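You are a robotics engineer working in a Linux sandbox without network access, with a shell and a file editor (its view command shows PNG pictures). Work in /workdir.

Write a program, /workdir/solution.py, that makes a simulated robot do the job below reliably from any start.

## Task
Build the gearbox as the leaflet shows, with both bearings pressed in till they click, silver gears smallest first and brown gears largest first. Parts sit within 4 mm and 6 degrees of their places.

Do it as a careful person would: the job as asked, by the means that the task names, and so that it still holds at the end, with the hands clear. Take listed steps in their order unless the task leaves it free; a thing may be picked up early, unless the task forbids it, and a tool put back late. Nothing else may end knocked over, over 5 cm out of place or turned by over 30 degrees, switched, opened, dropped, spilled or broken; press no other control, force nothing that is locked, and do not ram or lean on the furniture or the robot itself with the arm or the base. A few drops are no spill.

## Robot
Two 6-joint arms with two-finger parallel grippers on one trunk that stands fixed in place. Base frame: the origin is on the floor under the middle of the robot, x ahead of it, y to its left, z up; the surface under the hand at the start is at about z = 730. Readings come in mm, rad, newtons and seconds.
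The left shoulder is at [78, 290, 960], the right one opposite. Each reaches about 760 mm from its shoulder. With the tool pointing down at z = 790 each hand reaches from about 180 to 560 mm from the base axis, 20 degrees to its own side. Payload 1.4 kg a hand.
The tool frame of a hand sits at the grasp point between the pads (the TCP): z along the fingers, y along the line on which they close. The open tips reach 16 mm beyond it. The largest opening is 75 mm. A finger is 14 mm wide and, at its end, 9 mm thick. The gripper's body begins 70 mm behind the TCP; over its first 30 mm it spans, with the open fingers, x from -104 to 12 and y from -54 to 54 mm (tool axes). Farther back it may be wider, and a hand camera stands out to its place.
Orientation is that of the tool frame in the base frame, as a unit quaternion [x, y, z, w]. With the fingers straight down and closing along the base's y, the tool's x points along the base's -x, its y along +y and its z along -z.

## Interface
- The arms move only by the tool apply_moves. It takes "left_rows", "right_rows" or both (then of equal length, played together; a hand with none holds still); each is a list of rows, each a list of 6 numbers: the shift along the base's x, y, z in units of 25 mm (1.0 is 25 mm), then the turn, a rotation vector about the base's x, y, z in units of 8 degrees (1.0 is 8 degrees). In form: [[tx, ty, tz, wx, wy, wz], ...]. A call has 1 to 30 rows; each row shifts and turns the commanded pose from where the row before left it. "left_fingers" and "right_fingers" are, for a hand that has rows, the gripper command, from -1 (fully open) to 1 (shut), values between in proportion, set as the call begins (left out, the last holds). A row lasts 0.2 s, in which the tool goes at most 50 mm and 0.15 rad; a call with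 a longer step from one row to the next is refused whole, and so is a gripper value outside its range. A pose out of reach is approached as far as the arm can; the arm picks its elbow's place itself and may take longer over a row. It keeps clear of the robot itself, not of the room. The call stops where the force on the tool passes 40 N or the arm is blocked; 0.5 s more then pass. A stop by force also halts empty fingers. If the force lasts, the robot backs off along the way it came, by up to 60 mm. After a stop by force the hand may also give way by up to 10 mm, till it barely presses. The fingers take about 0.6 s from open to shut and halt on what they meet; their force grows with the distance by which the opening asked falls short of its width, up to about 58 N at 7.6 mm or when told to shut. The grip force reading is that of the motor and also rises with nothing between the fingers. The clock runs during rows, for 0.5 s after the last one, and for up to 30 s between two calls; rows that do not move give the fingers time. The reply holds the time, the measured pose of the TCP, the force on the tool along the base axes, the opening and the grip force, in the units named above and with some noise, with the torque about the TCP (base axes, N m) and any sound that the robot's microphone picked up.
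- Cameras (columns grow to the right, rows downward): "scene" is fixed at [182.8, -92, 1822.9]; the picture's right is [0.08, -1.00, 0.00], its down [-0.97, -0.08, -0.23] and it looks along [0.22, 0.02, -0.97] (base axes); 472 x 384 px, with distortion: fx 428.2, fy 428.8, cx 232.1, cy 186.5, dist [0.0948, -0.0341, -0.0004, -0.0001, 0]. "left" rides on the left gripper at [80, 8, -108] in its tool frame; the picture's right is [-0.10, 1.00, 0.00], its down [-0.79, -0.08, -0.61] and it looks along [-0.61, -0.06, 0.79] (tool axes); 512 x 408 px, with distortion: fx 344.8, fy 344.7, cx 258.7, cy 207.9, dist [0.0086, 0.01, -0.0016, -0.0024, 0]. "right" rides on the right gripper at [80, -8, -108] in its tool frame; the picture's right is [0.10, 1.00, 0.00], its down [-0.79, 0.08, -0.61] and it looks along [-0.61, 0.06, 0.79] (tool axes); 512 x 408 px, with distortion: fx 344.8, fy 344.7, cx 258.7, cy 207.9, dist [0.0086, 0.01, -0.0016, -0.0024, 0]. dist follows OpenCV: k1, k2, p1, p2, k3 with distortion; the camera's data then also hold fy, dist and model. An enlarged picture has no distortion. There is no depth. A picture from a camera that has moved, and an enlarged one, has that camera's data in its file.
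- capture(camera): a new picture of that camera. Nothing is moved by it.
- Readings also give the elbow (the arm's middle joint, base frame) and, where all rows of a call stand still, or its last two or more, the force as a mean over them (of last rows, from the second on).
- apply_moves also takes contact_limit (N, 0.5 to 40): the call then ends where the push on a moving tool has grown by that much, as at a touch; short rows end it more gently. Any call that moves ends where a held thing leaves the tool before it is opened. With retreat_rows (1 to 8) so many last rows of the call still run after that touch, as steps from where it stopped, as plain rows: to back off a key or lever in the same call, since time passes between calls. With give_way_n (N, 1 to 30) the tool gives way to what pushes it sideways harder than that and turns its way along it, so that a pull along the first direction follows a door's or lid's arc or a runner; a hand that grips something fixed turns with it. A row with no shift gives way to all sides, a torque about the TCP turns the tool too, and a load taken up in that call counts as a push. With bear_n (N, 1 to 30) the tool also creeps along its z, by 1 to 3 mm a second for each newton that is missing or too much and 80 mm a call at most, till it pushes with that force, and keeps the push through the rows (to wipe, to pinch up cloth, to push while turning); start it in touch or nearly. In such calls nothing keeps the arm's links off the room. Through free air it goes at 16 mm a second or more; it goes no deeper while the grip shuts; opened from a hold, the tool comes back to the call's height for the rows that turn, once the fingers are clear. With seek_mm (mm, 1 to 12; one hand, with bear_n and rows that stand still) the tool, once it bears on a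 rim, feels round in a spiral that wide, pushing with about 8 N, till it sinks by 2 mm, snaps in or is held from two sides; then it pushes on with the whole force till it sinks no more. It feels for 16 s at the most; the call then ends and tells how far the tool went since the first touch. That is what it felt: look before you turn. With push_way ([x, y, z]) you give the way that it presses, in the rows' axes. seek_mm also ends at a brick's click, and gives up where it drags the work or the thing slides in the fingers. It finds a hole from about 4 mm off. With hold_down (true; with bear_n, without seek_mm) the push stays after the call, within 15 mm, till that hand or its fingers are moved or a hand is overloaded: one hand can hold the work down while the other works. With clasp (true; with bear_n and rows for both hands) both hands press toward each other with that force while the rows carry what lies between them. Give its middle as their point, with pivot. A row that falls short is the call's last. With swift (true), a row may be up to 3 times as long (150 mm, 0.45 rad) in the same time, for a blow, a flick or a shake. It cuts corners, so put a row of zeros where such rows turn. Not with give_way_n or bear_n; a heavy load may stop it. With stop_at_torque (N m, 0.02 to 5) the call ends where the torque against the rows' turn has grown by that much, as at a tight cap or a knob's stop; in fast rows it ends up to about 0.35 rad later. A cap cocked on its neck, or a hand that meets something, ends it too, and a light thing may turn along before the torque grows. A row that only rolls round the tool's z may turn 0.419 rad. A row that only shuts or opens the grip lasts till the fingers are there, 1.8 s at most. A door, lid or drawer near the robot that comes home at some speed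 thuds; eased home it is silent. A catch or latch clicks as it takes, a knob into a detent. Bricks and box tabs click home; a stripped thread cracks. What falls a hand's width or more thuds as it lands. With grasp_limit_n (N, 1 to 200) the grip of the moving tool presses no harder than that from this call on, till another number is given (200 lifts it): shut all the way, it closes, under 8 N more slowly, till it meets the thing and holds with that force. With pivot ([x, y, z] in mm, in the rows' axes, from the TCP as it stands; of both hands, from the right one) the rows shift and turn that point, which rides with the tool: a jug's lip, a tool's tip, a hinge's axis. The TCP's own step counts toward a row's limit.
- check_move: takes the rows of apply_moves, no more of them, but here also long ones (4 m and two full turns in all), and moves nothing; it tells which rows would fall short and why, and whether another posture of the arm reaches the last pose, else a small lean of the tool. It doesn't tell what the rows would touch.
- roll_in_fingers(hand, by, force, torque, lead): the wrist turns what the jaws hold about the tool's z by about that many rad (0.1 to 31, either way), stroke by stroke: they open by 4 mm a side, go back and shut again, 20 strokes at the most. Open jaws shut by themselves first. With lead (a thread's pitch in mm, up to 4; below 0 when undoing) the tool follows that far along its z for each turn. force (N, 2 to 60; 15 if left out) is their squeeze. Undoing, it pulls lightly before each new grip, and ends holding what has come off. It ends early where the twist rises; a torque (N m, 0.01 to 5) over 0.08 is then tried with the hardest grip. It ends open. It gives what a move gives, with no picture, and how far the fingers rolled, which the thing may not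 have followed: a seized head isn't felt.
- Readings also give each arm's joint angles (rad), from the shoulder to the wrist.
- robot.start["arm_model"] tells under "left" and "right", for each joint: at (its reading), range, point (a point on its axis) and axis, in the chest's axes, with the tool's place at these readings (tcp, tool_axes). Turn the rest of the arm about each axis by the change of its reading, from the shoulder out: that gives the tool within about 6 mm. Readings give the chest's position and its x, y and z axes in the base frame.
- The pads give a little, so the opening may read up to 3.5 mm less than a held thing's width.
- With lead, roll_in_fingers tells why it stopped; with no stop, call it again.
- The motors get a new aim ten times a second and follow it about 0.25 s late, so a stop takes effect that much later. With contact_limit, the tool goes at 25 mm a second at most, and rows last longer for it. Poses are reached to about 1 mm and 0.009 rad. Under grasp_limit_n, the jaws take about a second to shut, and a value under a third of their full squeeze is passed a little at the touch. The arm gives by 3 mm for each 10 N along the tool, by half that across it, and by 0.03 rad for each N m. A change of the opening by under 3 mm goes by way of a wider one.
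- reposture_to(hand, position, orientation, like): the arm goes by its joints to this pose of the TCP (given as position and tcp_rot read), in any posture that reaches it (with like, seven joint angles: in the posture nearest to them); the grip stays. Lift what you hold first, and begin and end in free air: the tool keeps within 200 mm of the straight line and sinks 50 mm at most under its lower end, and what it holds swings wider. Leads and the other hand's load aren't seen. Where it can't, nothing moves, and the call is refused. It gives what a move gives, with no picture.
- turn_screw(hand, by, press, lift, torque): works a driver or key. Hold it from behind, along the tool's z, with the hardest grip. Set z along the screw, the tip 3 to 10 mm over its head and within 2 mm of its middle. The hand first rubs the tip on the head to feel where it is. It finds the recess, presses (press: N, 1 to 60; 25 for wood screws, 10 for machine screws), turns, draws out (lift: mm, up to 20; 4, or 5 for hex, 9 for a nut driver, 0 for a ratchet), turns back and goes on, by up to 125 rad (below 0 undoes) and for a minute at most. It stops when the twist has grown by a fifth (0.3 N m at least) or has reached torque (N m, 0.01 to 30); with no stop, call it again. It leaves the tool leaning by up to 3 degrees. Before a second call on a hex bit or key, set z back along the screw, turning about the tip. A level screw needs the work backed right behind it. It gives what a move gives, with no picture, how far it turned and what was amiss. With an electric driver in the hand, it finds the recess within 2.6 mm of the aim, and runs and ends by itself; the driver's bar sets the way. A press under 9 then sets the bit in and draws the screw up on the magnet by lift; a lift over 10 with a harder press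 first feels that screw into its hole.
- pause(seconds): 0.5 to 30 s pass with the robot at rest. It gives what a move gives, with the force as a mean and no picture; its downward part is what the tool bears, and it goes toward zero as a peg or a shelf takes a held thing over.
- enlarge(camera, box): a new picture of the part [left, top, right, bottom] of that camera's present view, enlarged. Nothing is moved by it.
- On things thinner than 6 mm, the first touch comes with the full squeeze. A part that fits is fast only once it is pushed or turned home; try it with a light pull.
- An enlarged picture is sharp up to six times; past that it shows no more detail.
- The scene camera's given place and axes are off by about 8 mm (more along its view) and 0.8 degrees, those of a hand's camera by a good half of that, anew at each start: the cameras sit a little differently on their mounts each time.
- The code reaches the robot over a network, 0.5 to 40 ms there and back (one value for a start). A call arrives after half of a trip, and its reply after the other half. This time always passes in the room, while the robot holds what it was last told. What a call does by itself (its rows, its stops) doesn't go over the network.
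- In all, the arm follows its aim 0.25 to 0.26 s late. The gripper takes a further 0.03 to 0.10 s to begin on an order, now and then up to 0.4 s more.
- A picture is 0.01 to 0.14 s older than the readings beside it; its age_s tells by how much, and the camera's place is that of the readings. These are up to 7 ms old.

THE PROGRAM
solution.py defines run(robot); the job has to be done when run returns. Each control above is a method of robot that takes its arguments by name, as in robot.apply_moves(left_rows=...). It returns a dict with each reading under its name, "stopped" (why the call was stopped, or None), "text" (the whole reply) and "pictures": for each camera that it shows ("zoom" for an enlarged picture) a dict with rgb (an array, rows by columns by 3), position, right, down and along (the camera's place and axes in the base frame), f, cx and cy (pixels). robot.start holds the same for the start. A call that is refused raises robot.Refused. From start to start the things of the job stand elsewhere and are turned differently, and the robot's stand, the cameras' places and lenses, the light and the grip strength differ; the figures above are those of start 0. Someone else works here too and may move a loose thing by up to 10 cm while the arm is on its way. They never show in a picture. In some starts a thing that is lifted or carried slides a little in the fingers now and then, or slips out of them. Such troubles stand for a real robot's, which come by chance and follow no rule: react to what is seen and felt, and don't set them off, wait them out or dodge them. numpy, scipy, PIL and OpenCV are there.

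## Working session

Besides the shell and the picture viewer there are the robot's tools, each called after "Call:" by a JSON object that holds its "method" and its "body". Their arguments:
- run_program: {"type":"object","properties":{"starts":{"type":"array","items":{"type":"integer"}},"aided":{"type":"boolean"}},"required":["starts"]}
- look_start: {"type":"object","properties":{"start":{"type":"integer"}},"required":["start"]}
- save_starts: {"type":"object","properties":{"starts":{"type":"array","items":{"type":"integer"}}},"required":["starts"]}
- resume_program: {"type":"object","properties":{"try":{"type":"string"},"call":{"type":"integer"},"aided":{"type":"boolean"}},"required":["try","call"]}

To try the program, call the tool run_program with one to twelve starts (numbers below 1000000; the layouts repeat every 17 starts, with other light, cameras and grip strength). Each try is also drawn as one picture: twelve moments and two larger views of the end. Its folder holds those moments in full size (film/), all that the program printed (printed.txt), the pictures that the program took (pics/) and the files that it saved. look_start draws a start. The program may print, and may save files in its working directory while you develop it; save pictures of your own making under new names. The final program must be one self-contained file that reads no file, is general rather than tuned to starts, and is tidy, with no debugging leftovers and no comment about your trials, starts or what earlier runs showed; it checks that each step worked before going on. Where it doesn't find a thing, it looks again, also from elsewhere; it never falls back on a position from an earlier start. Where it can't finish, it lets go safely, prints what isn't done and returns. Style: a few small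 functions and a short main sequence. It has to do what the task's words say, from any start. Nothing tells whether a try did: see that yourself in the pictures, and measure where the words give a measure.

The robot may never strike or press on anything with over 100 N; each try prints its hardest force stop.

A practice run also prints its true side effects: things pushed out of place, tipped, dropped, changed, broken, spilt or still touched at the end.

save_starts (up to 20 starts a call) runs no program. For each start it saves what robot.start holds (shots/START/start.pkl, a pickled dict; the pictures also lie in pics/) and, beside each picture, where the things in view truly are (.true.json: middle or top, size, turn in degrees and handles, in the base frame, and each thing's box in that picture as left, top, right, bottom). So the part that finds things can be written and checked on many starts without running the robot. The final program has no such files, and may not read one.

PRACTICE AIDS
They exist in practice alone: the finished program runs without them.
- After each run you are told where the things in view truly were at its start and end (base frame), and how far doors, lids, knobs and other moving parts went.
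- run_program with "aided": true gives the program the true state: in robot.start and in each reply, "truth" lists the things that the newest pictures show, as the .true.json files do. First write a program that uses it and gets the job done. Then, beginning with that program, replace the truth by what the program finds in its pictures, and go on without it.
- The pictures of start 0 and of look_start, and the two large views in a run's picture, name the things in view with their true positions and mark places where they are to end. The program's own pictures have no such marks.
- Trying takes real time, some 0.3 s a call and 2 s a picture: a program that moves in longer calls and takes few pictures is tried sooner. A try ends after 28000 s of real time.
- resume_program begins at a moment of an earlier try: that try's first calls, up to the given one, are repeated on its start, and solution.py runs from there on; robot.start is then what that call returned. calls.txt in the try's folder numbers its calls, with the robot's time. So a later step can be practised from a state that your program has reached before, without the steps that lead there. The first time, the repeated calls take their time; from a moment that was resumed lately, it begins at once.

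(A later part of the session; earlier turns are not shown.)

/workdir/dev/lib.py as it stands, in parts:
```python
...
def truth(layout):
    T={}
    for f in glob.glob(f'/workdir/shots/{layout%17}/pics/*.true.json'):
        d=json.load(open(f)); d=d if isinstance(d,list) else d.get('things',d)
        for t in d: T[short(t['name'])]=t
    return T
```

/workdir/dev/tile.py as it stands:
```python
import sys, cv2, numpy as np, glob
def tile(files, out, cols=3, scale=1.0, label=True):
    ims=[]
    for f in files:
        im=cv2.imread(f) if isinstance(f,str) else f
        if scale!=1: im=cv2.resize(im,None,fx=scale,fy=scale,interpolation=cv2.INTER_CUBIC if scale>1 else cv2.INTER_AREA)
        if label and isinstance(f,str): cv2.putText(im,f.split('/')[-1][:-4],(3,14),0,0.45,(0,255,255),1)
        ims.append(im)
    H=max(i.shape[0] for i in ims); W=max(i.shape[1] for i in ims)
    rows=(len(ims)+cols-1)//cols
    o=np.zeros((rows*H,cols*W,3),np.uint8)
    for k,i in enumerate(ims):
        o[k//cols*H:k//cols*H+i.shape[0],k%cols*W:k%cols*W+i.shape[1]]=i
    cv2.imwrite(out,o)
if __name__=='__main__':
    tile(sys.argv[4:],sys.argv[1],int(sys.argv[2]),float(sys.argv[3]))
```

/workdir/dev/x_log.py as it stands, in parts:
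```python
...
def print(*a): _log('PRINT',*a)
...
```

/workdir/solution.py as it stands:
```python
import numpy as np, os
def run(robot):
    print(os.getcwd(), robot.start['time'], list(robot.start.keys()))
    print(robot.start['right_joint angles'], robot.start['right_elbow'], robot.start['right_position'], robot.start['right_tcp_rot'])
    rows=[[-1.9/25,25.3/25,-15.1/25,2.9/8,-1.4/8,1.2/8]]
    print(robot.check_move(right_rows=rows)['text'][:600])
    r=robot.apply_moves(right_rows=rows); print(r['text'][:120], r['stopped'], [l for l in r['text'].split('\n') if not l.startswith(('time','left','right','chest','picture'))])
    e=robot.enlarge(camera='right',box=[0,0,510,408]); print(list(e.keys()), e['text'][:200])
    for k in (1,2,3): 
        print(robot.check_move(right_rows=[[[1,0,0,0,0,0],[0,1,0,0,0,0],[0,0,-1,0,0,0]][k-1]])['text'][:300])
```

```bash
cd /workdir; cat src/e_bench.py src/f_plan.py
```

```text
# ---------------------------------------------------------------- what is on the table

GRID = np.array([[1.0, 0, 0], [0, 1, 700], [0, 0, 1]])      # from the table's x and y to a map's pixels
GRID_SIZE = (1100, 1400)
GRID_X, GRID_Y = np.meshgrid(*(np.arange(size, dtype=np.float32) - GRID[axis, 2] for axis, size in enumerate(GRID_SIZE)))


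def map_values(image, points):
    u, v = np.moveaxis(points[..., :2] + GRID[:2, 2] + 0.5, -1, 0).astype(int)
    return image[v.clip(0, GRID_SIZE[1] - 1), u.clip(0, GRID_SIZE[0] - 1)]


def footprint(lump):
    return cv2.convexHull(np.round(lump[:, :2] + GRID[:2, 2]).astype(np.int32))


class Bench:
    """The arms, and what they have seen of the housing, the parts and the table."""

    def __init__(self, robot):
        self.arms = [Arm(robot, "left"), Arm(robot, "right")]
        self.busy = self.arms[0]
        self.housing, self.parts = Housing(), leaflet_parts()
        self.clutter = np.ones(GRID_SIZE[::-1], np.float32)

    def use(self, arm):
        for other in self.arms:
            if other is not arm:
                other.park()
        self.busy = arm
        return arm

    def nearest_arm(self, point):
        return self.use(min(self.arms, key=lambda arm: norm(point - arm.base)))

    def seat(self, part):
        return self.housing.pose @ part.seat

    def stack(self, y):
        """The parts on the axis at this y of the housing that are in it, from the bottom up."""
        return [part for part in self.parts if part.seat[1, 3] == y and (part.fitted or part.placed)]

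    def loose(self):
        """Whether there is a bearing in the housing that has not clicked, or has popped out since."""
        return sum(arm.clicks for arm in self.arms) < sum(part.fitted or part.placed for part in self.parts[:2])

    def next_part(self):
        waiting = [part for part in self.parts if part.in_the_way] + [part for part in self.parts if not part.fitted]
        return self.busy.held or next(iter(waiting), None)

    def off_seat(self, part):
        """How far from its place the part was last seen: under 1 it sits, under 4 it is nearly in.
        It can't lie too deep, so that counts for little."""
        x, y, z = part.place - carry(self.seat(part), part.middle)
        return max(norm((x, y, max(z, z / 3))) / 3, tilt_of(part.pose) / 5)

    def in_reach(self, points):
        """Whether the points lie where the parts are laid out round the housing."""
        x, y, _ = np.moveaxis(points - self.housing.pose[:3, 3], -1, 0)
        return (-170 < x) & (x < 325) & (abs(y) < 430)

    def look(self, arm, thing=None, margin=0.0, width=100):
        """A picture round the thing, in which the hand and what is built up above the thing don't count."""
        points = None if thing is None else np.vstack(thing.lumps())
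        if margin:
            points = np.vstack([points + margin * step for step in np.vstack([np.eye(3), -np.eye(3)])])
        view = arm.look(points, width)
        level = np.vstack(thing.lumps())[:, 2].max() if thing in self.parts else TABLE
        built = [lump for part in self.parts if part.fitted and part is not thing for lump in part.lumps()]
        built += self.housing.lumps()[-2:] if thing in self.parts else []
        view.hide(arm.lumps() + [np.maximum(lump, (-1e4, -1e4, level)) for lump in built if lump[:, 2].max() > level + 3])
        return view

    def gauge(self, arm, seen):
        """Corrects the arm's readings by the pose in which its camera has seen the housing."""
        arm.learn(self.housing.pose @ inv(seen) @ arm.tool)

    def sight_housing(self, arm, slack):
        view = self.look(arm, self.housing, slack)
        self.housing.seen_from(view.eye)
        score, seen = view.follow(self.housing, self.housing.pose, slack)
        if score > self.housing.good:
            self.gauge(arm, seen)
        return score > self.housing.good

    def find_housing(self, arm):
        self.use(arm)
        for x, y in ((400, 0), (340, 100), (460, -100), (460, 100), (340, -100), (400, 0)):
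            known = self.housing.pose is not None
            arm.travel(arm.view_pose(self.housing.place if known else np.array([x, y, TABLE]), 420, y / 10))
            if not arm.gauged:
                arm.gauge_fingers()
            found = arm.look(None, 510).search(self.housing)
            if found:
                if not known:
                    self.housing.pose = pose(np.r_[found[0][1][:2, 3], TABLE])
                self.gauge(arm, found[0][1])
                arm.travel(arm.view_pose(self.housing.place, 320))
                if self.sight_housing(arm, 12) and arm.gauged:
                    return self.calibrate(arm)
        raise Setback(f"the {arm.name} hand's camera did not find the housing and its own fingers")

    def calibrate(self, arm):
        """Sights the housing in several postures, so that the arm's errors show."""
        for swing, pitch in ((45, 0), (35, 30), (-35, 30), (-45, 0)):
            arm.travel(arm.view_pose(self.housing.place, 260, swing * arm.side, pitch))
            self.sight_housing(arm, 15)

    def track(self, arm, part, slack, grace=0.13):
        """Looks closely at the part where it should be, and tells whether it is there."""
        view = self.look(arm, part, slack + 6)
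        score, seen = view.follow(part, part.pose, slack)
        if view.believes(part, score + grace, seen):
            part.pose, part.score = part.steadied(seen, np.eye(4)), score
            return True
        return False

    def scan(self, arm, view, parts):
        """Searches the picture for these parts. A find at a new place is checked from close up."""
        finds = [(score, part, seen) for part in parts for score, seen in view.search(part, self.in_reach)]
        for score, part, seen in sorted(finds, key=lambda find: -find[0]):
            middle, before = carry(seen, part.middle), part.pose
            rivals = [other for other in self.parts if other is not part and other.pose is not None
                      and norm(other.place - middle) < other.radius + part.radius - 3]
            same = before is not None and norm(part.place - middle) < 30
            if part not in parts or any(rival.score > score for rival in rivals):
                continue
            if before is not None and not same and score < max(part.good, part.score - 0.1):
                continue
            part.pose = seen
            if same or self.track(arm, part, 3, 0):
                parts = [other for other in parts if other is not part]
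                for rival in rivals:
                    rival.pose = rival.pose if rival.fitted else None
            else:
                part.pose = before

    def note_clutter(self, view, middle, radius):
        """Enters the picture's strong edges round this point in the map of the table."""
        to_picture = (view.lens @ inv(view.camera) @ pose((0, 0, TABLE + 6)))[:, [0, 1, 3]] @ inv(GRID)
        layers = np.dstack([cv2.GaussianBlur(view.field[..., 2] ** 10 * view.shown, (0, 0), 1), view.shown])
        layers = cv2.warpPerspective(layers, to_picture, GRID_SIZE, flags=cv2.INTER_LINEAR | cv2.WARP_INVERSE_MAP)
        fresh = (layers[..., 1] > 0.9) & (np.hypot(GRID_X - middle[0], GRID_Y - middle[1]) < radius)
        self.clutter[fresh] = cv2.dilate(layers[..., 0], np.ones((5, 5)))[fresh]

    def survey(self, wanted, near=None):
        """Looks over the table, cell by cell and then from other sides, till the wanted parts are found."""
        for shift, swing in ((0, 0), (-60, 25), (45, -25)):
            cells = [self.housing.pose[:3, 3] + (x + shift, y * side + shift * side / 2, 0) for side in (1, -1)
                     for x, y in ((-60, 90), (-60, 270), (90, 270), (240, 270), (240, 90), (90, 90))]
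            for cell in cells if near is None else sorted(cells, key=lambda cell: norm(cell - near)):
                missing = [part for part in wanted if part.pose is None]
                if not missing and (near is not None or swing):
                    return
                arm = self.nearest_arm(cell)
                arm.travel(arm.view_pose(cell, 340, swing * arm.side))
                view = self.look(arm, width=300)
                self.note_clutter(view, cell, 160)
                self.scan(arm, view, [part for part in self.parts if part.pose is None])

    def find_again(self, part):
        """Looks for a part that has gone: in its seat, if it may have fallen there, and all over the table."""
        if part.last_place is not None and norm((part.last_place - self.seat(part)[:3, 3])[:2]) < 30:
            part.pose = self.seat(part)
            self.busy.travel(self.busy.view_pose(part.place, 250))
            if self.sight_housing(self.busy, 12) and self.track(self.busy, part, 25):
                part.placed = True
                return
            part.pose = None
        self.survey([part], part.last_place)
        if part.pose is None:
            raise GiveUp(f"the {part.name} was not found")


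# ---------------------------------------------------------------- planning

MARGINS = ((0, HOPELESS), (2, 15), (4, 6), (8, 2), (16, 1), (28, 0.5))


def skin(corners, step):
    """Points all over the surface of a lump of eight corners."""
    points = np.reshape(corners, (2, 2, 2, 3)).astype(float)
    for axis in range(3):
        first, last = np.moveaxis(points, axis, 0)
        points = np.moveaxis(np.linspace(first, last, int(norm(last - first, axis=-1).max() / step) + 2), 0, axis)
    outer = np.ones(points.shape[:3], bool)
    outer[1:-1, 1:-1, 1:-1] = False
    return points[outer]


def hand_points(opening):
    """Points on the fingers and their way in, the gripper's body and its camera, in the tool frame."""
    way_in = [(x, side * (opening / 2 - 4), 16) for x in (-6, 0, 6) for side in (1, -1)]
    return np.vstack([skin(lump, step) for lump, step in zip(hand_lumps(opening), [7] * 4 + [11] * 4)] + [way_in])


def raised(tools, height):
    return pose(np.multiply.outer(height, (0, 0, 1))) @ tools


def aloft(arm, tools, points):
    """The poses, raised till the points are at a safe height, and drawn back as suits the arm and its camera."""
    lift = np.maximum(SAFE - carry(tools, points)[..., 2].min(-1, keepdims=True), 0)
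    back, inward = tools[..., :3, 2] * (-1, -1, 0), unit((arm.base - tools[..., :3, 3]) * (1, 1, 0))
    options = np.array([pose(lift * ((0, 0, 1) + slope * back) + pull * inward) @ tools
                        for pull in (0, 20, 40, 60) for slope in (0.8, 0.4, 0)])
    best = np.maximum(arm.strain(options), 0.6).argmin(0)
    return np.take_along_axis(options, best[None, ..., None, None], 0)[0]


class Relief:
    """Height maps of all that the hand must not touch, grown by each of the margins."""

    def __init__(self, bench, but, later=False):
        """With later, it is as it will be when the turn of the part that is left out has come."""
        lumps = bench.housing.lumps()
        for index, part in enumerate(bench.parts):
            placed = bench.seat(part) if later and index < bench.parts.index(but) else part.pose
            if part is not but and placed is not None:
                lumps += [carry(placed, lump) for lump in part.body()]
        lumps.sort(key=lambda lump: lump[:, 2].max())
        x, y = GRID_X - bench.housing.place[0], GRID_Y - bench.housing.place[1]
        beside, corner = np.maximum(x - 315, abs(y) - 410), np.minimum(x - 170, abs(y) - 405)
        self.maps, self.clutter = [], bench.clutter
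        for margin, _ in MARGINS:       # outside the parts' area stand other things, the tall ones far off
            self.maps.append(TABLE + np.maximum(2.5 * (beside + margin), 20 * (corner + margin)).clip(0))
            for lump in lumps:
                cv2.fillConvexPoly(self.maps[-1], footprint(lump), lump[:, 2].max())
                cv2.polylines(self.maps[-1], [footprint(lump)], True, lump[:, 2].max(), 2 * margin + 1)

    def cost(self, points):
        """For each set of points, how close it comes to things, and how cluttered the table is under it."""
        close = sum(price * (points[..., 2] < map_values(heights, points)).any(-1)
                    for heights, (_, price) in zip(self.maps, MARGINS))
        return close + 10 * (map_values(self.clutter, points) * (points[..., 2] < TABLE + 12)).max(-1)


def strain_cost(arm, tools, rise):
    strain = np.maximum(arm.strain(tools), arm.strain(raised(tools, rise)))
    return 30 * np.maximum(strain - 0.3, 0) ** 2 + 1.5 * strain + HOPELESS * (strain > 1)


def effort(arm, relief, tools, opening, rise):
    """The cost of coming down on each pose from so much above it."""
    cost = strain_cost(arm, tools, rise)
    able, points = cost < HOPELESS, hand_points(opening)
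    if able.any():
        near = raised(tools[able], rise)
        high = aloft(arm, near, points[::5])
        between = 0.6 * near + 0.4 * high
        cost[able] += (relief.cost(carry(tools[able], points)) + 0.3 * relief.cost(carry(between, points[::2]))
                       + HOPELESS * (np.maximum(arm.strain(high), arm.strain(between)) > 1))
    return cost


def seat_effort(bench, arm, relief, part, holds):
    """For each hold, the least cost of taking the part to its seat, and the pose it then has there."""
    seats = bench.seat(part) @ turn("z", np.arange(0, 360, 10 if part.round else 180))
    low = max(part.lowered, 2)
    cost = effort(arm, relief, raised(seats[:, None] @ holds, low), part.width + 8, part.entry - low)
    return cost.min(0) + part.hold_cost(holds), seats[cost.argmin(0)]


def plan_pick(bench, part, later=False):
    """The best way to take the part: its cost, the arm, the hold (the tool's pose in the part's frame) and the
    fingers' play. A hold in which it can't well go to its seat costs the detour of setting it down and taking it anew."""
    relief, holds, plans = Relief(bench, part, later), part.holds(), []
    tools = raised(part.pose, max(-part.clearance(), 0)) @ holds
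    liking = tilt_of(tools @ DOWN) / 30 + 12 * abs(holds[..., 2, 1])
    for tool in part.tried:
        liking += 10 * np.exp(-(angle_between(tools, tool) / 25) ** 2 - (norm(part.place - tool[:3, 3]) / 60) ** 2)
    for arm in bench.arms:
        onward = np.minimum(seat_effort(bench, arm, relief, part, holds[0])[0], part.detour)
        for play, price in ((14, 0), (7, 6)):
            if all(plan[0] > price for plan in plans):
                cost = effort(arm, relief, tools, part.width + play, part.rise(part.pose))
                cost += price + onward + liking + angle_between(tools, arm.tool) / 60
                plans.append((cost.min(), arm, holds.reshape(-1, 4, 4)[cost.argmin()], play))
    return min(plans, key=lambda plan: plan[0])


def plan_spot(bench, arm, part, laid):
    """The cost and the tool's pose of setting the held part down at the best free place, to be taken again there."""
    relief, later = Relief(bench, part), Relief(bench, part, True)
    spots = bench.housing.pose[:3, 3] + [(x, y, 0) for x in range(-80, 240, 16) for y in range(-320, 340, 16)]
    room = cv2.distanceTransform(((bench.clutter < 0.3) & (relief.maps[0] <= TABLE)).astype(np.uint8), cv2.DIST_L2, 5)
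    places = (pose(spots[map_values(room, spots) > 15])[:, None] @ turn("z", np.arange(0, 360, 20)) @ laid)
    places = places.reshape(-1, 4, 4)
    cost = np.maximum(28 - map_values(room, carry(places, np.vstack(part.body())[::3])).min(1), 0) ** 2 / 25
    holds, ways = part.holds()[::3 if part.round else 1], []
    under_table = carry(laid @ holds, hand_points(part.width + 14)[::3])[..., 2].min(-1) < 1
    for taker in bench.arms:
        onward = seat_effort(bench, taker, later, part, holds[0])[0] + HOPELESS * under_table
        for best in np.argsort(onward, axis=None)[:8]:
            again = places @ holds.reshape(-1, 4, 4)[best]
            ways.append(onward.flat[best] + strain_cost(taker, again, 30))
    grips = turn("z", np.arange(0, 360, 5)) @ inv(arm.grip)
    tools = places @ (grips[(laid @ grips)[:, 2, 2].argmin()] if part.round else grips[0])
    cost += np.minimum(np.min(ways, axis=0), 40)
    shortlist = np.argsort(cost + strain_cost(arm, tools, 30) + RANDOM.random(len(cost)))[:400]
    cost = cost[shortlist] + effort(arm, later, raised(tools[shortlist], 3), part.width + 14, 30)
    cost += relief.cost(carry(raised(tools[shortlist], 3), hand_points(part.width + 14)))
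    return cost.min(), tools[shortlist[cost.argmin()]]
```

```bash
cd /workdir; cat src/g_skills.py; cat dev/x_log.py dev/mk.py
```

```text
# ---------------------------------------------------------------- handling a part

def steer(arm, aim, points, tolerance, tries=5):
    """Looks and moves in turn till these points of the tool are over those of the pose that aim gives.
    Tells how far off it ends."""
    for done in range(tries + 1):
        goal = aim()
        shifts, angle = carry(goal, points) - carry(arm.tool, points), angle_between(goal, arm.tool)
        off = max(norm(shifts[:, :2], axis=1).max(), abs(shifts[:, 2].mean()) - 2.5, angle / 1.5)
        if off < tolerance * (1 + 0.15 * done) or done == tries:
            return off
        arm.nudge(goal, exact=True)


def load_points(arm):
    return np.vstack([hand_points(arm.opening)] + arm.held_lumps(np.eye(4)))


def rise_clear(arm):
    """Goes straight up as far as the arm easily can, then back to a safe height."""
    points = load_points(arm)
    lack = SAFE - carry(arm.tool, points)[:, 2].min()
    if lack > 8:
        heights = np.linspace(min(lack, 22), lack, 20)
        arm.move(raised(arm.tool, heights[arm.strain(raised(arm.tool, heights)) < 0.7].max(initial=heights[0])), 0.3)
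        arm.travel(aloft(arm, arm.tool, points), 0.6)


def come_over(bench, arm, goal, rise):
    """Travels to the safe height over the goal."""
    if not bench.use(arm).travel(aloft(arm, raised(goal, rise), load_points(arm)), 0.6 if arm.held else 1.0):
        raise Setback(f"the {arm.name} arm did not get where it was sent")


def look_over(bench, arm, part):
    """Brings the map up to date round the part, which may have been moved."""
    bench.use(arm).travel(arm.view_pose(part.place, 230))
    if norm(part.place - bench.housing.place) < 190:
        bench.sight_housing(arm, 15)
    if not bench.track(arm, part, 18):
        raise Lost(part)
    view = bench.look(arm, part, 90)
    view.hide(arm.lumps() + part.lumps())
    bench.scan(arm, view, [other for other in bench.parts if other is not part and not other.fitted])
    bench.note_clutter(view, part.place, part.size + 70)
    cv2.fillConvexPoly(bench.clutter, footprint(np.vstack(part.lumps())), 0)


def reach_for(bench, arm, part, hold, play):
    """Steers the open fingers down to their hold on the part."""
    like, rise = part.pose, part.rise(part.pose)

    def aim(height, slack=5):
        if arm.sees(part, part.pose) and not bench.track(arm, part, slack) and height:
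            raise Lost(part)
        return raised(part.turned_like(part.pose, like) @ hold, height)

    arm.nudge(raised(like @ hold, rise + 16), exact=True)
    arm.nudge(aim(rise, 10), exact=True)
    if steer(arm, lambda: aim(rise), TIPS, play / 7) > 5:
        raise Setback(f"the hand did not get over the {part.name}")
    miss = (part.turned_like(part.pose, like) @ hold - arm.tool)[:3, 3]
    for _ in range(4):
        arm.nudge(pose(miss) @ arm.tool)
        miss = (aim(0) - arm.tool)[:3, 3]
        if abs(miss[2]) < part.leeway and norm(miss[:2]) < 3:
            return
        miss *= 0.8
    raise Setback(f"the fingers did not get down round the {part.name}")


def pick(bench, part):
    """Takes the part and lifts it."""
    arm = plan_pick(bench, part)[1]
    look_over(bench, arm, part)
    cost, arm, hold, play = plan_pick(bench, part)
    part.tried.append(part.pose @ hold)
    if cost > HOPELESS:
        raise Setback(f"there is no way to take the {part.name}")
    come_over(bench, arm, part.pose @ hold, part.rise(part.pose))
    arm.open(part.width + play)
    reach_for(bench, arm, part, hold, play)
    arm.shut(part)
    part.tried.pop()
    rise_clear(arm)


def check_hold(arm):
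    """Finds how the part sits in the fingers, unless it can't be seen there. Tells whether all is well."""
    part = arm.held
    if not arm.sees(part, arm.tool @ arm.grip):
        return True
    view = arm.look(np.vstack(arm.held_lumps(arm.tool)), 200)
    view.hide([])
    for slack in (4, 15):
        expected = arm.tool @ arm.grip
        score, seen = view.follow(part, expected, slack)
        if view.believes(part, score + 0.13, seen):
            arm.grip = inv(arm.tool) @ part.steadied(seen, expected)
            return True
    return False


def gauged(bench, arm, goal):
    """Hands the goal back once the housing has shown where the tool truly is."""
    if not any(bench.sight_housing(arm, slack) for slack in (4, 12, 20)):
        raise Setback("lost sight of the housing")
    return goal


def lower(bench, arm, part, seated, width):
    """Lowers the part from over its seat, feeling round for it if need be. Tells whether it is caught there."""
    def miss():
        goal = gauged(bench, arm, seated)
        return (carry(arm.tool @ arm.grip, part.guides) - carry(goal @ arm.grip, part.guides)).mean(0)

    arm.nudge(raised(arm.tool, seated[2, 3] + part.lowered - arm.tool[2, 3]), limit=13)
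    offset = miss()
    if isinstance(part, Bearing) or offset[2] > part.caught:
        arm.bear_down(15, seek_mm=width)
        offset = miss()
    return offset[2] < part.caught and norm(offset[:2]) < (2.2 if isinstance(part, Bearing) else 5)


def place(bench, arm, part, like):
    """Takes the held part to its seat, and lets go once it is caught there."""
    def over_seat(height):
        return raised(part.turned_like(bench.seat(part), like) @ inv(arm.grip), height)

    come_over(bench, arm, over_seat(0), part.entry)
    arm.nudge(over_seat(part.entry + (4 if bench.sight_housing(arm, 10) else 14)), exact=True)
    for width in (6, 9, 9):
        check_hold(arm)
        if steer(arm, lambda: gauged(bench, arm, over_seat(part.entry)), carry(arm.grip, part.guides), 0.9, 6) > 4:
            continue
        if lower(bench, arm, part, over_seat(0), width):
            arm.open(part.width + 8)
            part.placed = True
            return rise_clear(arm)
        arm.move(raised(arm.tool, (over_seat(part.entry + 8) - arm.tool)[2, 3]), 0.2)
    for below in bench.stack(part.seat[1, 3])[-1:]:
        below.fitted, below.placed = False, True
    raise Setback(f"the {part.name} did not go in")


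def set_down(bench, arm):
    """Puts the held part on a free spot of the table."""
    part = arm.held
    cost, goal = min((plan_spot(bench, arm, part, laid) for laid in part.lays()), key=lambda plan: plan[0])
    if cost > HOPELESS:
        raise Setback(f"there is no room to set the {part.name} down")
    cv2.fillConvexPoly(bench.clutter, footprint(np.vstack(arm.held_lumps(goal))), 1)
    come_over(bench, arm, goal, 30)
    arm.nudge(raised(goal, 25))
    arm.nudge(raised(goal, -15), limit=8)
    if norm((arm.tool - goal)[:3, 3]) > 14:
        raise Setback(f"the {part.name} did not get down to the table")
    arm.open(part.width + 14)
    rise_clear(arm)


def deliver(bench, arm, part):
    """Takes the held part to its seat or, if its turn has not come or the hold is no good, to the table."""
    if not arm.spoilt:
        arm.spoilt, part.in_the_way = True, False
        if not check_hold(arm):
            raise Setback(f"can't tell how the {part.name} sits in the fingers")
        if not all(other.fitted for other in bench.parts[:bench.parts.index(part)]):
            return set_down(bench, arm)
        cost, seats = seat_effort(bench, arm, Relief(bench, part), part, inv(arm.grip)[None])
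        if cost[0] < part.detour + 5:
            return place(bench, arm, part, seats[0])
    part.detour = min(2 * part.detour, 60)
    set_down(bench, arm)


def press(bench, arm, part, force):
    """Pushes on a bearing with both fingertips, one of them on its high side, or on the top of its shaft."""
    opening = 1.3 * part.radius if isinstance(part, Bearing) else 0
    tools = bench.seat(part) @ part.holds(part.height + part.depth).reshape(-1, 4, 4)
    cost = effort(arm, Relief(bench, part), raised(tools, 1), opening, 10) + (tilt_of(tools @ DOWN) / 10) ** 2
    cost += angle_between(tools, arm.tool) / 30 + 60 * abs(tools[:, :2, 0] @ part.pose[:2, 2])
    goal = raised(tools[cost.argmin()], 14)
    come_over(bench, arm, goal, 0)
    arm.open(opening)
    arm.nudge(goal, exact=True)
    steer(arm, lambda: gauged(bench, arm, goal), TIPS, 1.5)
    clicks = arm.clicks
    arm.nudge(raised(arm.tool, -24), limit=12)
    if arm.clicks <= clicks:
        arm.bear_down(force)
    rise_clear(arm)


def inspect(bench, part):
    """Looks how the part lies in the housing, if need be from several sides. Tells how far off it is."""
    arm, offs = bench.busy, []
    for swing in (None, 0, 40, -40):
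        if swing is not None:
            arm.travel(arm.view_pose(part.place, 230, swing))
        if bench.sight_housing(arm, 10) and (bench.track(arm, part, 8) or bench.track(arm, part, 20)):
            offs.append(bench.off_seat(part))
            if offs[-1] < 1 or offs[-1] > 1.6 or len(offs) == 2:
                return offs[-1]
    raise Lost(part)


def make_fast(bench, part):
    """Sees that the part sits, and presses the bearings till each has clicked, this part's first."""
    off = inspect(bench, part)
    if off < 4 and bench.loose():
        y = part.seat[1, 3] or bench.parts[0].seat[1, 3]
        for force in (20, 30):
            for pressed in bench.stack(y)[:2][-1:] + bench.stack(-y)[:2][-1:]:
                if bench.loose():
                    press(bench, bench.busy, pressed, force)
        off = inspect(bench, part)
    part.fitted = off < 1 and not (isinstance(part, Bearing) and bench.loose() and part.steps < 12)
    part.placed = False


def recover(bench, part, setback):
    """Takes note of a part that has gone, and brings the hand to a safe height."""
    for _ in range(3):
        print(f"Trying again: {setback}.")
        if isinstance(setback, Lost) and part.pose is not None:
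            part.last_place, part.pose, part.placed = part.place, None, False
        try:
            bench.busy.rest(1.0)
            return rise_clear(bench.busy)
        except Setback as further:
            setback = further
    raise GiveUp(f"the {bench.busy.name} arm is stuck")


def shut_in(bench, part):
    """Whether the part could be taken now, but hardly once the gearbox has grown."""
    if part.pose is None or norm(part.place - bench.housing.place) > 220:
        return False
    later = plan_pick(bench, part, later=True)[0]
    return later > 25 and later > plan_pick(bench, part)[0] + 8


def work_on(bench, part):
    """Does what the part needs next."""
    part.steps += 1
    if part.steps > 36:
        raise GiveUp(f"the {part.name} could not be brought to its place")
    try:
        if bench.busy.held:
            deliver(bench, bench.busy, part)
        elif part.pose is None:
            bench.find_again(part)
        elif part.placed:
            make_fast(bench, part)
        else:
            pick(bench, part)
    except Setback as setback:
        recover(bench, part, setback)


def withdraw(bench):
    """Sets down what a hand still holds, and takes both hands out of the way."""
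    for arm in bench.arms:
        try:
            rise_clear(arm)
            if arm.held:
                set_down(bench, arm)
            arm.park()
        except (Setback, GiveUp) as setback:
            print(f"Could not withdraw: {setback}.")


def run(robot):
    bench = Bench(robot)
    try:
        for arm in bench.arms:
            bench.find_housing(arm)
        bench.survey(bench.parts)
        for part in bench.parts[3:]:
            part.in_the_way = shut_in(bench, part)
        while part := bench.next_part():
            work_on(bench, part)
        print("The gearbox is built" + (", but a bearing would not click." if bench.loose() else "."))
    except (GiveUp, Setback, robot.Refused) as reason:
        missing = ", ".join(part.name for part in bench.parts if not part.fitted)
        print(f"Stopped, as {reason}. Not built in: {missing}.")
    withdraw(bench)
# ---- development logging (not part of the final program)
import pickle as _pk, time as _t, os as _os, builtins as _b, traceback as _tb
cv2.setNumThreads(1); np.set_printoptions(precision=1,suppress=True,linewidth=200)
_out=open('log.txt','w'); _os.makedirs('v',exist_ok=True); _S=dict(n=0,t=0,calls=0,bench=None)
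def _log(*a): _b.print('%6.1f'%_S['t'],*a,file=_out,flush=True)
def print(*a): _log('PRINT',*a)
def _wrap(owner,name,before=None,after=None):
    f=owner[name] if isinstance(owner,dict) else getattr(owner,name)
    def g(*a,**k):
        if before: before(*a,**k)
        r=f(*a,**k)
        if after: after(r,*a,**k)
        return r
    owner.__setitem__(name,g) if isinstance(owner,dict) else setattr(owner,name,g)
def _look(v,arm,*a,**k):
    _S['n']+=1; v.n=_S['n']
    _pk.dump(dict(jpg=cv2.imencode('.jpg',v.rgb,[1,95])[1],f=v.f,cx=v.lens[0,2],cy=v.lens[1,2],camera=v.camera,tool=arm.tool,w=arm.opening,h=arm.name),open('v/%d.pkl'%v.n,'wb'))
_wrap(Arm,'look',after=_look)
def _follow(r,v,th,placed,slack):
    _pk.dump((th.name,r[1],placed,r[0],slack,np.packbits(v.shown>0)),open('v/%d.fit'%v.n,'wb'))
    _log('  see#%d'%v.n,th.name,'%.2f'%r[0],'c%.1f'%v.colour_share(th,r[1][None])[0],carry(r[1],th.middle),'d',carry(r[1],th.middle)-carry(placed,th.middle),'tilt %.1f'%tilt_of(r[1]))
_wrap(View,'follow',after=_follow)
def _send(r,arm,rows,**o):
    p=arm.reply; _S['t']=p['time']; rows=np.array(rows,float); extra=[l for l in p['text'].split('\n') if not l.startswith(('time','left','right','chest','stopped','picture')) and ':' in l or 'seek' in l]
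    _log(' ',arm.name[0],'rows',len(rows),rows.sum(0),o or '','->',arm.tool[:3,3],'F',np.array(p[arm.name+'_force']),'w',arm.opening,'s%.2f'%arm.strain(arm.tool),('STOP '+r.split(': ',1)[-1][:32]) if r else '',*extra)
def _noted(r,arm,reply):
    if 'heard' in reply['text']: _log('SOUND',reply['text'].partition('heard:')[2].partition('\n')[0],'clicks',arm.clicks)
_wrap(Arm,'note',after=_noted)
_wrap(Arm,'send',after=_send)
_G=globals()
def _plan(r,bench,part,*a,**k):
    T=part.pose@r[2]; _log(' plan',part.name,'cost %.1f'%r[0],r[1].name,'slant %.0f'%np.degrees(np.arctan2(-r[2][2,0],-r[2][2,2])),'off %.0f'%part.measure(r[2])[1],'pitch %.0f'%(180-tilt_of(T)),'head %.0f'%heading(-T[:3,0]),'play',r[3],'at',part.place)
_wrap(_G,'plan_pick',after=_plan)
_wrap(_G,'steer',after=lambda r,*a,**k:_log(' steer off %.2f'%r))
_wrap(_G,'inspect',after=lambda r,b,p:_log(' MISFIT',p.name,r<1,p.place-carry(b.seat(p),p.middle),'%.1f'%tilt_of(p.pose)))
def _gauge(r,b,arm,*a):
    if arm.held:
        T=arm.tool@arm.grip; S=arm.held.turned_like(b.seat(arm.held),T); _log('   err',(carry(T,arm.held.guides)-carry(S,arm.held.guides)).ravel(),'tilt %.1f'%tilt_of(T))
_wrap(Bench,'gauge',after=_gauge)
_wrap(_G,'check_hold',after=lambda r,arm,*a:_log(' hold',arm.held.name,carry(arm.grip,(0,0,arm.held.grip_height)),'slant %.1f side %.1f'%(arm.held.measure(inv(arm.grip))[0],np.degrees(arm.grip[1,2])),'w',arm.opening))
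for _n in('pick','place','press','set_down','drag','inspect','deliver','make_fast'):
    if _n in _G: _wrap(_G,_n,before=lambda *a,_n=_n,**k:_log('==',_n,*[x.name for x in a if hasattr(x,'name')],'calls',_S['calls']))
_wrap(Bench,'survey',before=lambda *a,**k:_log('== survey'),after=lambda r,b,*a,**k:_log(' map','; '.join(f"{p.name} {None if p.pose is None else np.round(p.place).astype(int)} {p.score:.2f}" for p in b.parts if not p.fitted)))
_wrap(Bench,'__init__',after=lambda r,b,*a:_S.update(bench=b))
class _Counter:
    def __init__(s,r): s._r=r
    def __getattr__(s,n):
        f=getattr(s._r,n)
        if not callable(f) or isinstance(f,type): return f
        def g(*a,**k): _S['calls']+=1; r=f(*a,**k); _S['rt']=r.get('time',_S.get('rt')); return r
        return g
def _save(bench,*a,**k):
    th=lambda p:{k:v for k,v in p.__dict__.items() if k in('pose','score','last_place','placed','fitted','tried','detour','in_the_way','steps')}
    ar=lambda a:{k:(v.name if k=='held' and v else v) for k,v in a.__dict__.items() if k not in('robot','reply')}
    _os.makedirs('st',exist_ok=True)
    _pk.dump(dict(parts=[th(p) for p in bench.parts],housing=bench.housing.pose,arms=[ar(a) for a in bench.arms],busy=bench.busy.name,clutter=cv2.imencode('.png',(bench.clutter*255).astype(np.uint8))[1]),open('st/%d_%.1f.pkl'%(_S['calls'],_S['rt']),'wb'))
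for _n in('pick','deliver','make_fast'): _wrap(_G,_n,before=_save)
_binit=Bench.__init__
def _resume(b,robot):
    if robot.start['time']<1: return _binit(b,robot)
    import glob
    f=sorted(glob.glob('/workdir/runs/*_start%s*/st/*_%.1f.pkl'%(_os.getcwd().split('start')[-1].split('_')[0].split('/')[0] if 'start' in _os.getcwd() else '',robot.start['time'])))[-1]; D=_pk.load(open(f,'rb')); _log('RESUME',f); _S['resumed']=1
    b.housing,b.parts=Housing(),leaflet_parts(); b.housing.pose=D['housing']; b.arms=[]; b.clutter=cv2.imdecode(D['clutter'],0).astype(np.float32)/255
    for p,d in zip(b.parts,D['parts']): p.__dict__.update(d)
    for d in D['arms']:
        a=Arm.__new__(Arm); a.__dict__.update(d); a.robot=robot; a.clicks=d.get('clicks',OLD_CLICKS*(a.name=='left')); a.held={p.name:p for p in b.parts}.get(a.held); b.arms.append(a)
    r=robot.pause(seconds=.5); _S['calls']+=int(f.split('/')[-1].split('_')[0])
    for a in b.arms: a.note(r)
    b.busy=[a for a in b.arms if a.name==D['busy']][0]; _S['bench']=b; _fh,_sv=b.find_housing,b.survey
    b.find_housing=lambda arm:None; b.survey=lambda w,*a:None if w is b.parts else _sv(w,*a)
Bench.__init__=_resume
_work=work_on
def work_on(bench,part):
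    _work(bench,part)
    if part.name==STOP_AFTER and part.fitted: raise GiveUp('dev stop')
STOP_AFTER=None; OLD_CLICKS=0
_si=shut_in
def shut_in(b,p): return p.in_the_way if _S.get('resumed') else _si(b,p)
_run=run
def run(robot):
    t=_t.time()
    try: _run(_Counter(robot))
    except Exception: _log(_tb.format_exc()); _b.print('CRASH')
    b=_S['bench']; _b.print('fitted',sum(p.fitted for p in b.parts),'loose',b.loose()); _log('END real %.0f'%(_t.time()-t),'cpu %.0f'%_t.process_time(),'calls',_S['calls'],'fitted',sum(p.fitted for p in b.parts),'clicks',sum(a.clicks for a in b.arms),'housing',b.housing.pose[:3,3]); cv2.imwrite('clutter.png',(b.clutter*255).astype(np.uint8))
import glob,sys
src=''.join(open(f).read() for f in sorted(glob.glob('/workdir/src/[a-y]_*.py')))
for f in sys.argv[1:]: src+='\n\n'+open(f).read()
open('/workdir/solution.py','w').write(src.rstrip('\n')+'\n'); compile(src,'s','exec'); print(src.count('\n'),'lines')
```

```bash
cd /workdir/dev; cat c6.py c17.py ed.py ov.sh tl.sh lv.py
```

```text
from lib import *
class R: 
    def __init__(s,l): s.start=pickle.load(open(f'/workdir/shots/{l}/start.pkl','rb'))
HX={}
for L in (map(int,sys.argv[1:]) if len(sys.argv)>1 else range(17)):
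    b=Bench(R(L)); b.clutter[:]=0; T=truth(L)
    ref=T.get('black spring cap') or None
    if ref: h=np.array(ref['centre'][:2])+(-65,-465)
    else:
        c=[t for t in T.values() if 'drain' in t['name']]; h=np.array(c[0]['centre'][:2])+(-65,502) if c else None
    if L==6: h=np.array([375.,-5])
    if h is None: print(L,'no housing',list(T)); continue
    b.housing.pose=pose((*h,730))
    for p in b.parts:
        if p.name not in T: continue
        t=T[p.name]; Rr=turn('z',t['yaw']+(90 if p.name=='bridge' else 0))@turn('y',t['tilt'] if p.name!='bridge' else 0)
        if 0<t['tilt']<45 and abs(t['centre'][0]-h[0])<95 and abs(t['centre'][1]-h[1])<115: Rr=turn('y',t['tilt']*np.sign(t['centre'][0]-h[0]))
        p.pose=pose(t['centre'])@Rr@pose(-p.middle)
    S=[p for p in b.parts[3:] if shut_in(b,p)]
    for p in S: r=plan_pick(b,p); print('shut in',p.name,round(r[0]),r[1].name,r[3],np.round(p.measure(r[2])),'st%.2f'%r[1].strain(p.pose@r[2]),end='; '); p.pose=None
    out=[]; t0=time.time()
    for p in b.parts:
        if p.pose is not None:
            p.pose=raised(p.pose,max(-p.clearance(),0))
            c,arm,hold,play=plan_pick(b,p); on=seat_effort(b,arm,Relief(b,p),p,hold[None])[0][0]; sl=np.degrees(np.arctan2(-hold[2,0],-hold[2,2]))
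            if c>14 or on>14: out.append(f"{p.name}{p.place.round().astype(int).tolist()} t{tilt_of(p.pose):.0f} {c:.0f}/{on:.0f} {arm.name[0]} s{sl:.0f} o{p.measure(hold)[1]:.0f} p{play} st{arm.strain(p.pose@hold):.2f}")
        p.pose=b.seat(p); p.fitted=True
    print(L,h,'; '.join(out))
from lib import *
s=open('c6.py').read(); s=s[:s.index("    S=[p for p")].replace("for L in (map(int,sys.argv[1:]) if len(sys.argv)>1 else range(17)):","for L in [int(sys.argv[1])]:"); exec(s)
p=[q for q in b.parts if q.name==sys.argv[2]][0]
if 'later' in sys.argv:
    for q in b.parts[:b.parts.index(p)]: q.pose=b.seat(q)
p.pose=raised(p.pose,max(-p.clearance(),0)); rel=Relief(b,p); holds=p.holds().reshape(-1,4,4); tools=p.pose@holds
for arm in b.arms:
  for play in (14,7):
    st=np.maximum(arm.strain(tools),arm.strain(raised(tools,p.rise(p.pose)))); ok=st<1.15; rc=rel.cost(carry(tools[ok],hand_points(p.width+play))); ef=effort(arm,rel,tools[ok],p.width+play,p.rise(p.pose))
    for i in np.argsort(rc+40*st[ok])[:3]:
        T=tools[ok][i]; print(arm.name,play,'strain %.2f relief %.0f effort %.0f'%(st[ok][i],rc[i],ef[i]),'slant',np.round(p.measure(holds[ok][i])),'pitch %.0f head %.0f'%(180-tilt_of(T),heading(-T[:3,0])),T[:3,2])
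def sub(f,a,b,n=1):
    p=[g for g in __import__('glob').glob('/workdir/src/'+f+'_*.py')][0] if len(f)==1 else f
    s=open(p).read(); assert a in s,(f,a); open(p,'w').write(s.replace(a,b) if n==0 else s.replace(a,b,n))
def func(f,name,new):
    """replace a whole function/method"""
    import re
    p=[g for g in __import__('glob').glob('/workdir/src/'+f+'_*.py')][0]; s=open(p).read()
    m=re.search(r'^( *)def '+name+r'\(',s,re.M); ind=m[1]
    e=re.search(r'\n+(?= {0,%d}\S)'%len(ind),s[m.end():]); end=m.end()+e.start() if e else len(s.rstrip('\n'))
    if new.strip(): s=s[:m.start()]+new.strip('\n')+s[end:]
    else: s=s[:m.start()].rstrip('\n')+s[end:]
    open(p,'w').write(s)
#!/bin/bash
# ov.sh RUN: troubles and end of each log
for d in /workdir/runs/$1*; do echo "## $(basename $d)"; grep -E "PRINT|END|Error|== (set_down|survey|drag)|MISFIT.*False" $d/log.txt | sed -e 's/  */ /g' -e 's/PRINT //' -e 's/Trying again: //' | cut -c1-150 | head -${2:-14}; done
#!/bin/bash
# tl.sh RUN from to [all]: the log between two times
f=$(ls -d /workdir/runs/$1* | tail -1)/log.txt
awk -v a=$2 -v b=$3 -v all=$4 '$1>=a && $1<=b && (all || !(/ rows /&&!/\{/&&!/STOP/))' $f | sed -e "s/{'contact_limit': \([0-9]*\)}/L\1/" -e "s/'push_way': \[0, 0, -1\]//" -e 's/\[0. 0. 0. 0. 0. 0.\]//' -e "s/the [a-z]* tool went since the first touch/went/" -e "s/{'[a-z]*_fingers': \(-*[0-9]*\.*[0-9]\{0,2\}\)[0-9]*}/fingers \1/" -e 's/  */ /g' -e 's/\[ /[/g' -e 's/the force on the tool changed by/force/' | cut -c1-200
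from lib import *
import os
run=sorted(glob.glob('/workdir/runs/'+sys.argv[1]+'*'))[-1]; P={p.name:p for p in leaflet_parts()+[Housing()]}; ims=[]
args=[a for a in sys.argv[2:] if '=' not in a]; opt=dict(a.split('=') for a in sys.argv[2:] if '=' in a); S=float(opt.get('z',1))
for n in args:
    raw=n.endswith('r'); n=n.rstrip('r')
    v=unpack(pickle.load(open(f'{run}/v/{n}.pkl','rb'))); im=draw(v,None,None,S); tag=n
    if os.path.exists(f'{run}/v/{n}.fit') and not raw:
        name,T,T0,sc,slack,sh=pickle.load(open(f'{run}/v/{n}.fit','rb')); draw(v,P[name],T,S,(0,255,0),im); tag+=f' {name} {sc:.2f}'
        v.shown=np.unpackbits(sh)[:v.shown.size].reshape(v.shown.shape); shade(v,im)
    cv2.putText(im,tag,(3,14),0,.5,(0,255,255),1); ims.append(im)
tile(ims,'/workdir/dev/t.png',int(opt.get('c',3)),float(opt.get('s',1)))
```

```bash
cd /workdir/dev; python3 mk.py x_log.py; cat lib.py | head -50; python3 c17.py 16 "large bearing"; ls ../shots/16 ../shots/16/*|head -20
```

```text
1540 lines
import glob, json, pickle, sys, time
src=''.join(open(f).read() for f in sorted(glob.glob('/workdir/src/[a-y]_*.py')))
exec(compile(src,'/workdir/dev/all.py','exec')); open('/workdir/dev/all.py','w').write(src)
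from tile import tile
np.set_printoptions(precision=2,suppress=True,linewidth=200)
cv2.setNumThreads(1)
def camT(p):
    T=np.eye(4); T[:3,:3]=Rotation.from_matrix(np.c_[p['right'],p['down'],p['along']]).as_matrix(); T[:3,3]=p['position']; return T
def loadpic(f):
    p=json.load(open(f[:-4]+'.json')); p['rgb']=cv2.imread(f)[:,:,::-1].copy(); return p
def draw(view,thing,T,s=1,col=(0,255,0),im=None):
    if im is None: im=cv2.resize(view.rgb[:,:,::-1],None,fx=s,fy=s,interpolation=cv2.INTER_CUBIC)
    if thing is None: return im
    T=thing.facing(T,view.eye); c=view.cosines(thing,T[None]); E=np.vstack([e[thing.visible(g,c)[0]>0] for g,e in enumerate(thing.outline)])
    for u in (view.pixels(carry(T,E[:,:3]))+.5)*s-.5:
        if np.abs(u).max()<1e4: cv2.circle(im,(int(u[0]*16),int(u[1]*16)),12,col,-1,cv2.LINE_AA,4)
    return im
def short(n): return n.replace('red-sealed ','').replace('gear shaft','shaft').replace('shaft bridge','bridge')
def unpack(e,w=None):
    v=View(dict(rgb=cv2.imdecode(e['jpg'],1),f=e['f'],cx=e['cx'],cy=e['cy']),e['camera']); v.hide([carry(e['tool'],l) for l in hand_lumps(e['w'])[:6]]); return v
def shade(v,im):
    s=im.shape[1]/v.shown.shape[1]; c=cv2.findContours((v.shown>0).astype(np.uint8),cv2.RETR_LIST,cv2.CHAIN_APPROX_SIMPLE)[0]
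    return cv2.drawContours(im,[(k*s).astype(int) for k in c],-1,(255,128,0),1)
def truth(layout):
    T={}
    for f in glob.glob(f'/workdir/shots/{layout%17}/pics/*.true.json'):
        d=json.load(open(f)); d=d if isinstance(d,list) else d.get('things',d)
        for t in d: T[short(t['name'])]=t
    return T
left 14 strain 1.05 relief 2 effort 118 slant [50.  2.] pitch 37 head -164 [-0.54 -0.26 -0.8 ]
left 14 strain 1.09 relief 10 effort 120 slant [50.  5.] pitch 37 head -164 [-0.54 -0.26 -0.8 ]
left 14 strain 0.53 relief 124 effort 127 slant [-30.   3.] pitch 23 head 45 [-0.1  -0.38 -0.92]
left 7 strain 1.05 relief 2 effort 118 slant [50.  2.] pitch 37 head -164 [-0.54 -0.26 -0.8 ]
left 7 strain 1.09 relief 4 effort 120 slant [50.  5.] pitch 37 head -164 [-0.54 -0.26 -0.8 ]
left 7 strain 0.53 relief 124 effort 127 slant [-30.   3.] pitch 23 head 45 [-0.1  -0.38 -0.92]
right 14 strain 0.53 relief 124 effort 127 slant [-30.   3.] pitch 23 head 45 [-0.1  -0.38 -0.92]
right 14 strain 0.53 relief 124 effort 127 slant [-30.   3.] pitch 23 head -45 [-0.1   0.38 -0.92]
right 14 strain 0.57 relief 124 effort 128 slant [-30.   3.] pitch 21 head -36 [-0.16  0.32 -0.93]
right 7 strain 0.53 relief 124 effort 127 slant [-30.   3.] pitch 23 head 45 [-0.1  -0.38 -0.92]
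right 7 strain 0.53 relief 124 effort 127 slant [-30.   3.] pitch 23 head -45 [-0.1   0.38 -0.92]
right 7 strain 0.57 relief 124 effort 128 slant [-30.   3.] pitch 21 head -36 [-0.16  0.32 -0.93]
../shots/16/start.pkl

../shots/16:
pics
start.pkl

../shots/16/pics:
000_left.json
000_left.png
000_left.true.json
000_right.json
000_right.png
000_right.true.json
000_scene.json
000_scene.png
000_scene.true.json
```

Call:
{"method": "look_start", "body": {"start": 16}}

```text
time: 0.0
left_position: [263.9, 74.9, 982.8]
left_tcp_rot: [0.005, 1.0, 0.0, 0.004]
left_force: [0.1, -0.4, 0.5]
left_wrist_torque: [-0.01, -0.03, -0.05]
left_width: 75.0
left_gripper_force: 0.0
left_joint angles: [0.742, 0.239, 0.0, 1.541, 1.354, 1.578, 0.735]
left_elbow: [119.4, 244.7, 1213.9]
right_position: [340.3, -200.2, 983.6]
right_tcp_rot: [-0.004, 1.0, 0.004, 0.002]
right_force: [-0.5, -0.3, -0.9]
right_wrist_torque: [0.05, 0.01, -0.01]
right_width: 75.1
right_gripper_force: 0.1
right_joint angles: [0.295, 0.253, 0.0, 1.524, 1.356, 1.564, 0.288]
right_elbow: [141.9, -273.6, 1217.3]
chest position: [-0.5, -0.5, 959.6]
chest axes: [[1.0, 0.0, 0.0], [0.0, 1.0, 0.0], [0.0, 0.0, 1.0]]
pictures: runs/027_start16/pics/000_scene.png, runs/027_start16/pics/000_right.png, runs/027_start16/pics/000_left.png
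```

View /workdir/runs/027_start16/pics/000_scene.png

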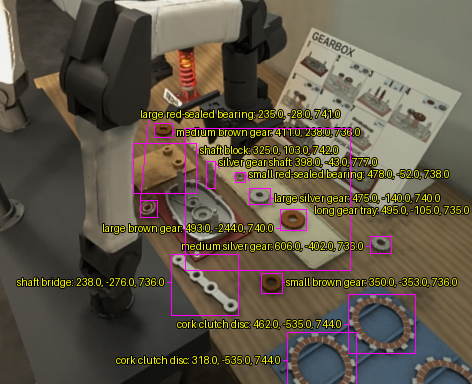

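```bash
cd /workdir/dev; cat > /tmp/q.py <<'E'
from lib import *
T=truth(16)
for k,t in T.items(): print(k,t['centre'],t.get('tilt'),t.get('yaw'),t.get('size'))
E
cp /tmp/q.py q.py; python3 q.py
```

```text
silver shaft [398.0, -43.0, 777.0] 0 74.0 [23.0, 23.0, 78.0]
small silver gear [289.0, 252.0, 736.0] 0 20.0 [31.0, 31.0, 13.0]
medium silver gear [606.0, -402.0, 736.0] 0 71.0 [37.0, 37.0, 13.0]
large silver gear [475.0, -140.0, 740.0] 0 -79.0 [45.0, 45.0, 13.0]
brown shaft [229.0, 81.0, 769.0] 0 146.0 [27.0, 27.0, 78.0]
large brown gear [493.0, -244.0, 740.0] 0 178.0 [53.0, 53.0, 13.0]
medium brown gear [411.0, 238.0, 736.0] 0 -134.0 [47.0, 47.0, 13.0]
small brown gear [350.0, -353.0, 736.0] 0 -124.0 [39.0, 39.0, 13.0]
bridge [238.0, -276.0, 736.0] 0 101.0 [184.0, 28.0, 12.0]
small bearing [478.0, -52.0, 738.0] 0 -173.0 [28.0, 28.0, 8.0]
large bearing [235.0, -28.0, 741.0] 14 -145.0 [40.0, 40.0, 12.0]
shaft block [325.0, 103.0, 742.0] 0 -90.0 [124.0, 160.0, 24.0]
long gear tray [495.0, -105.0, 735.0] 0 -90.0 [540.0, 115.0, 10.0]
black spring cap [390.0, 360.0, 739.0] 0 -90.0 [51.0, 51.0, 18.0]
cork clutch disc [462.0, -535.0, 744.0] 0 -62.0 [114.0, 114.0, 3.0]
```

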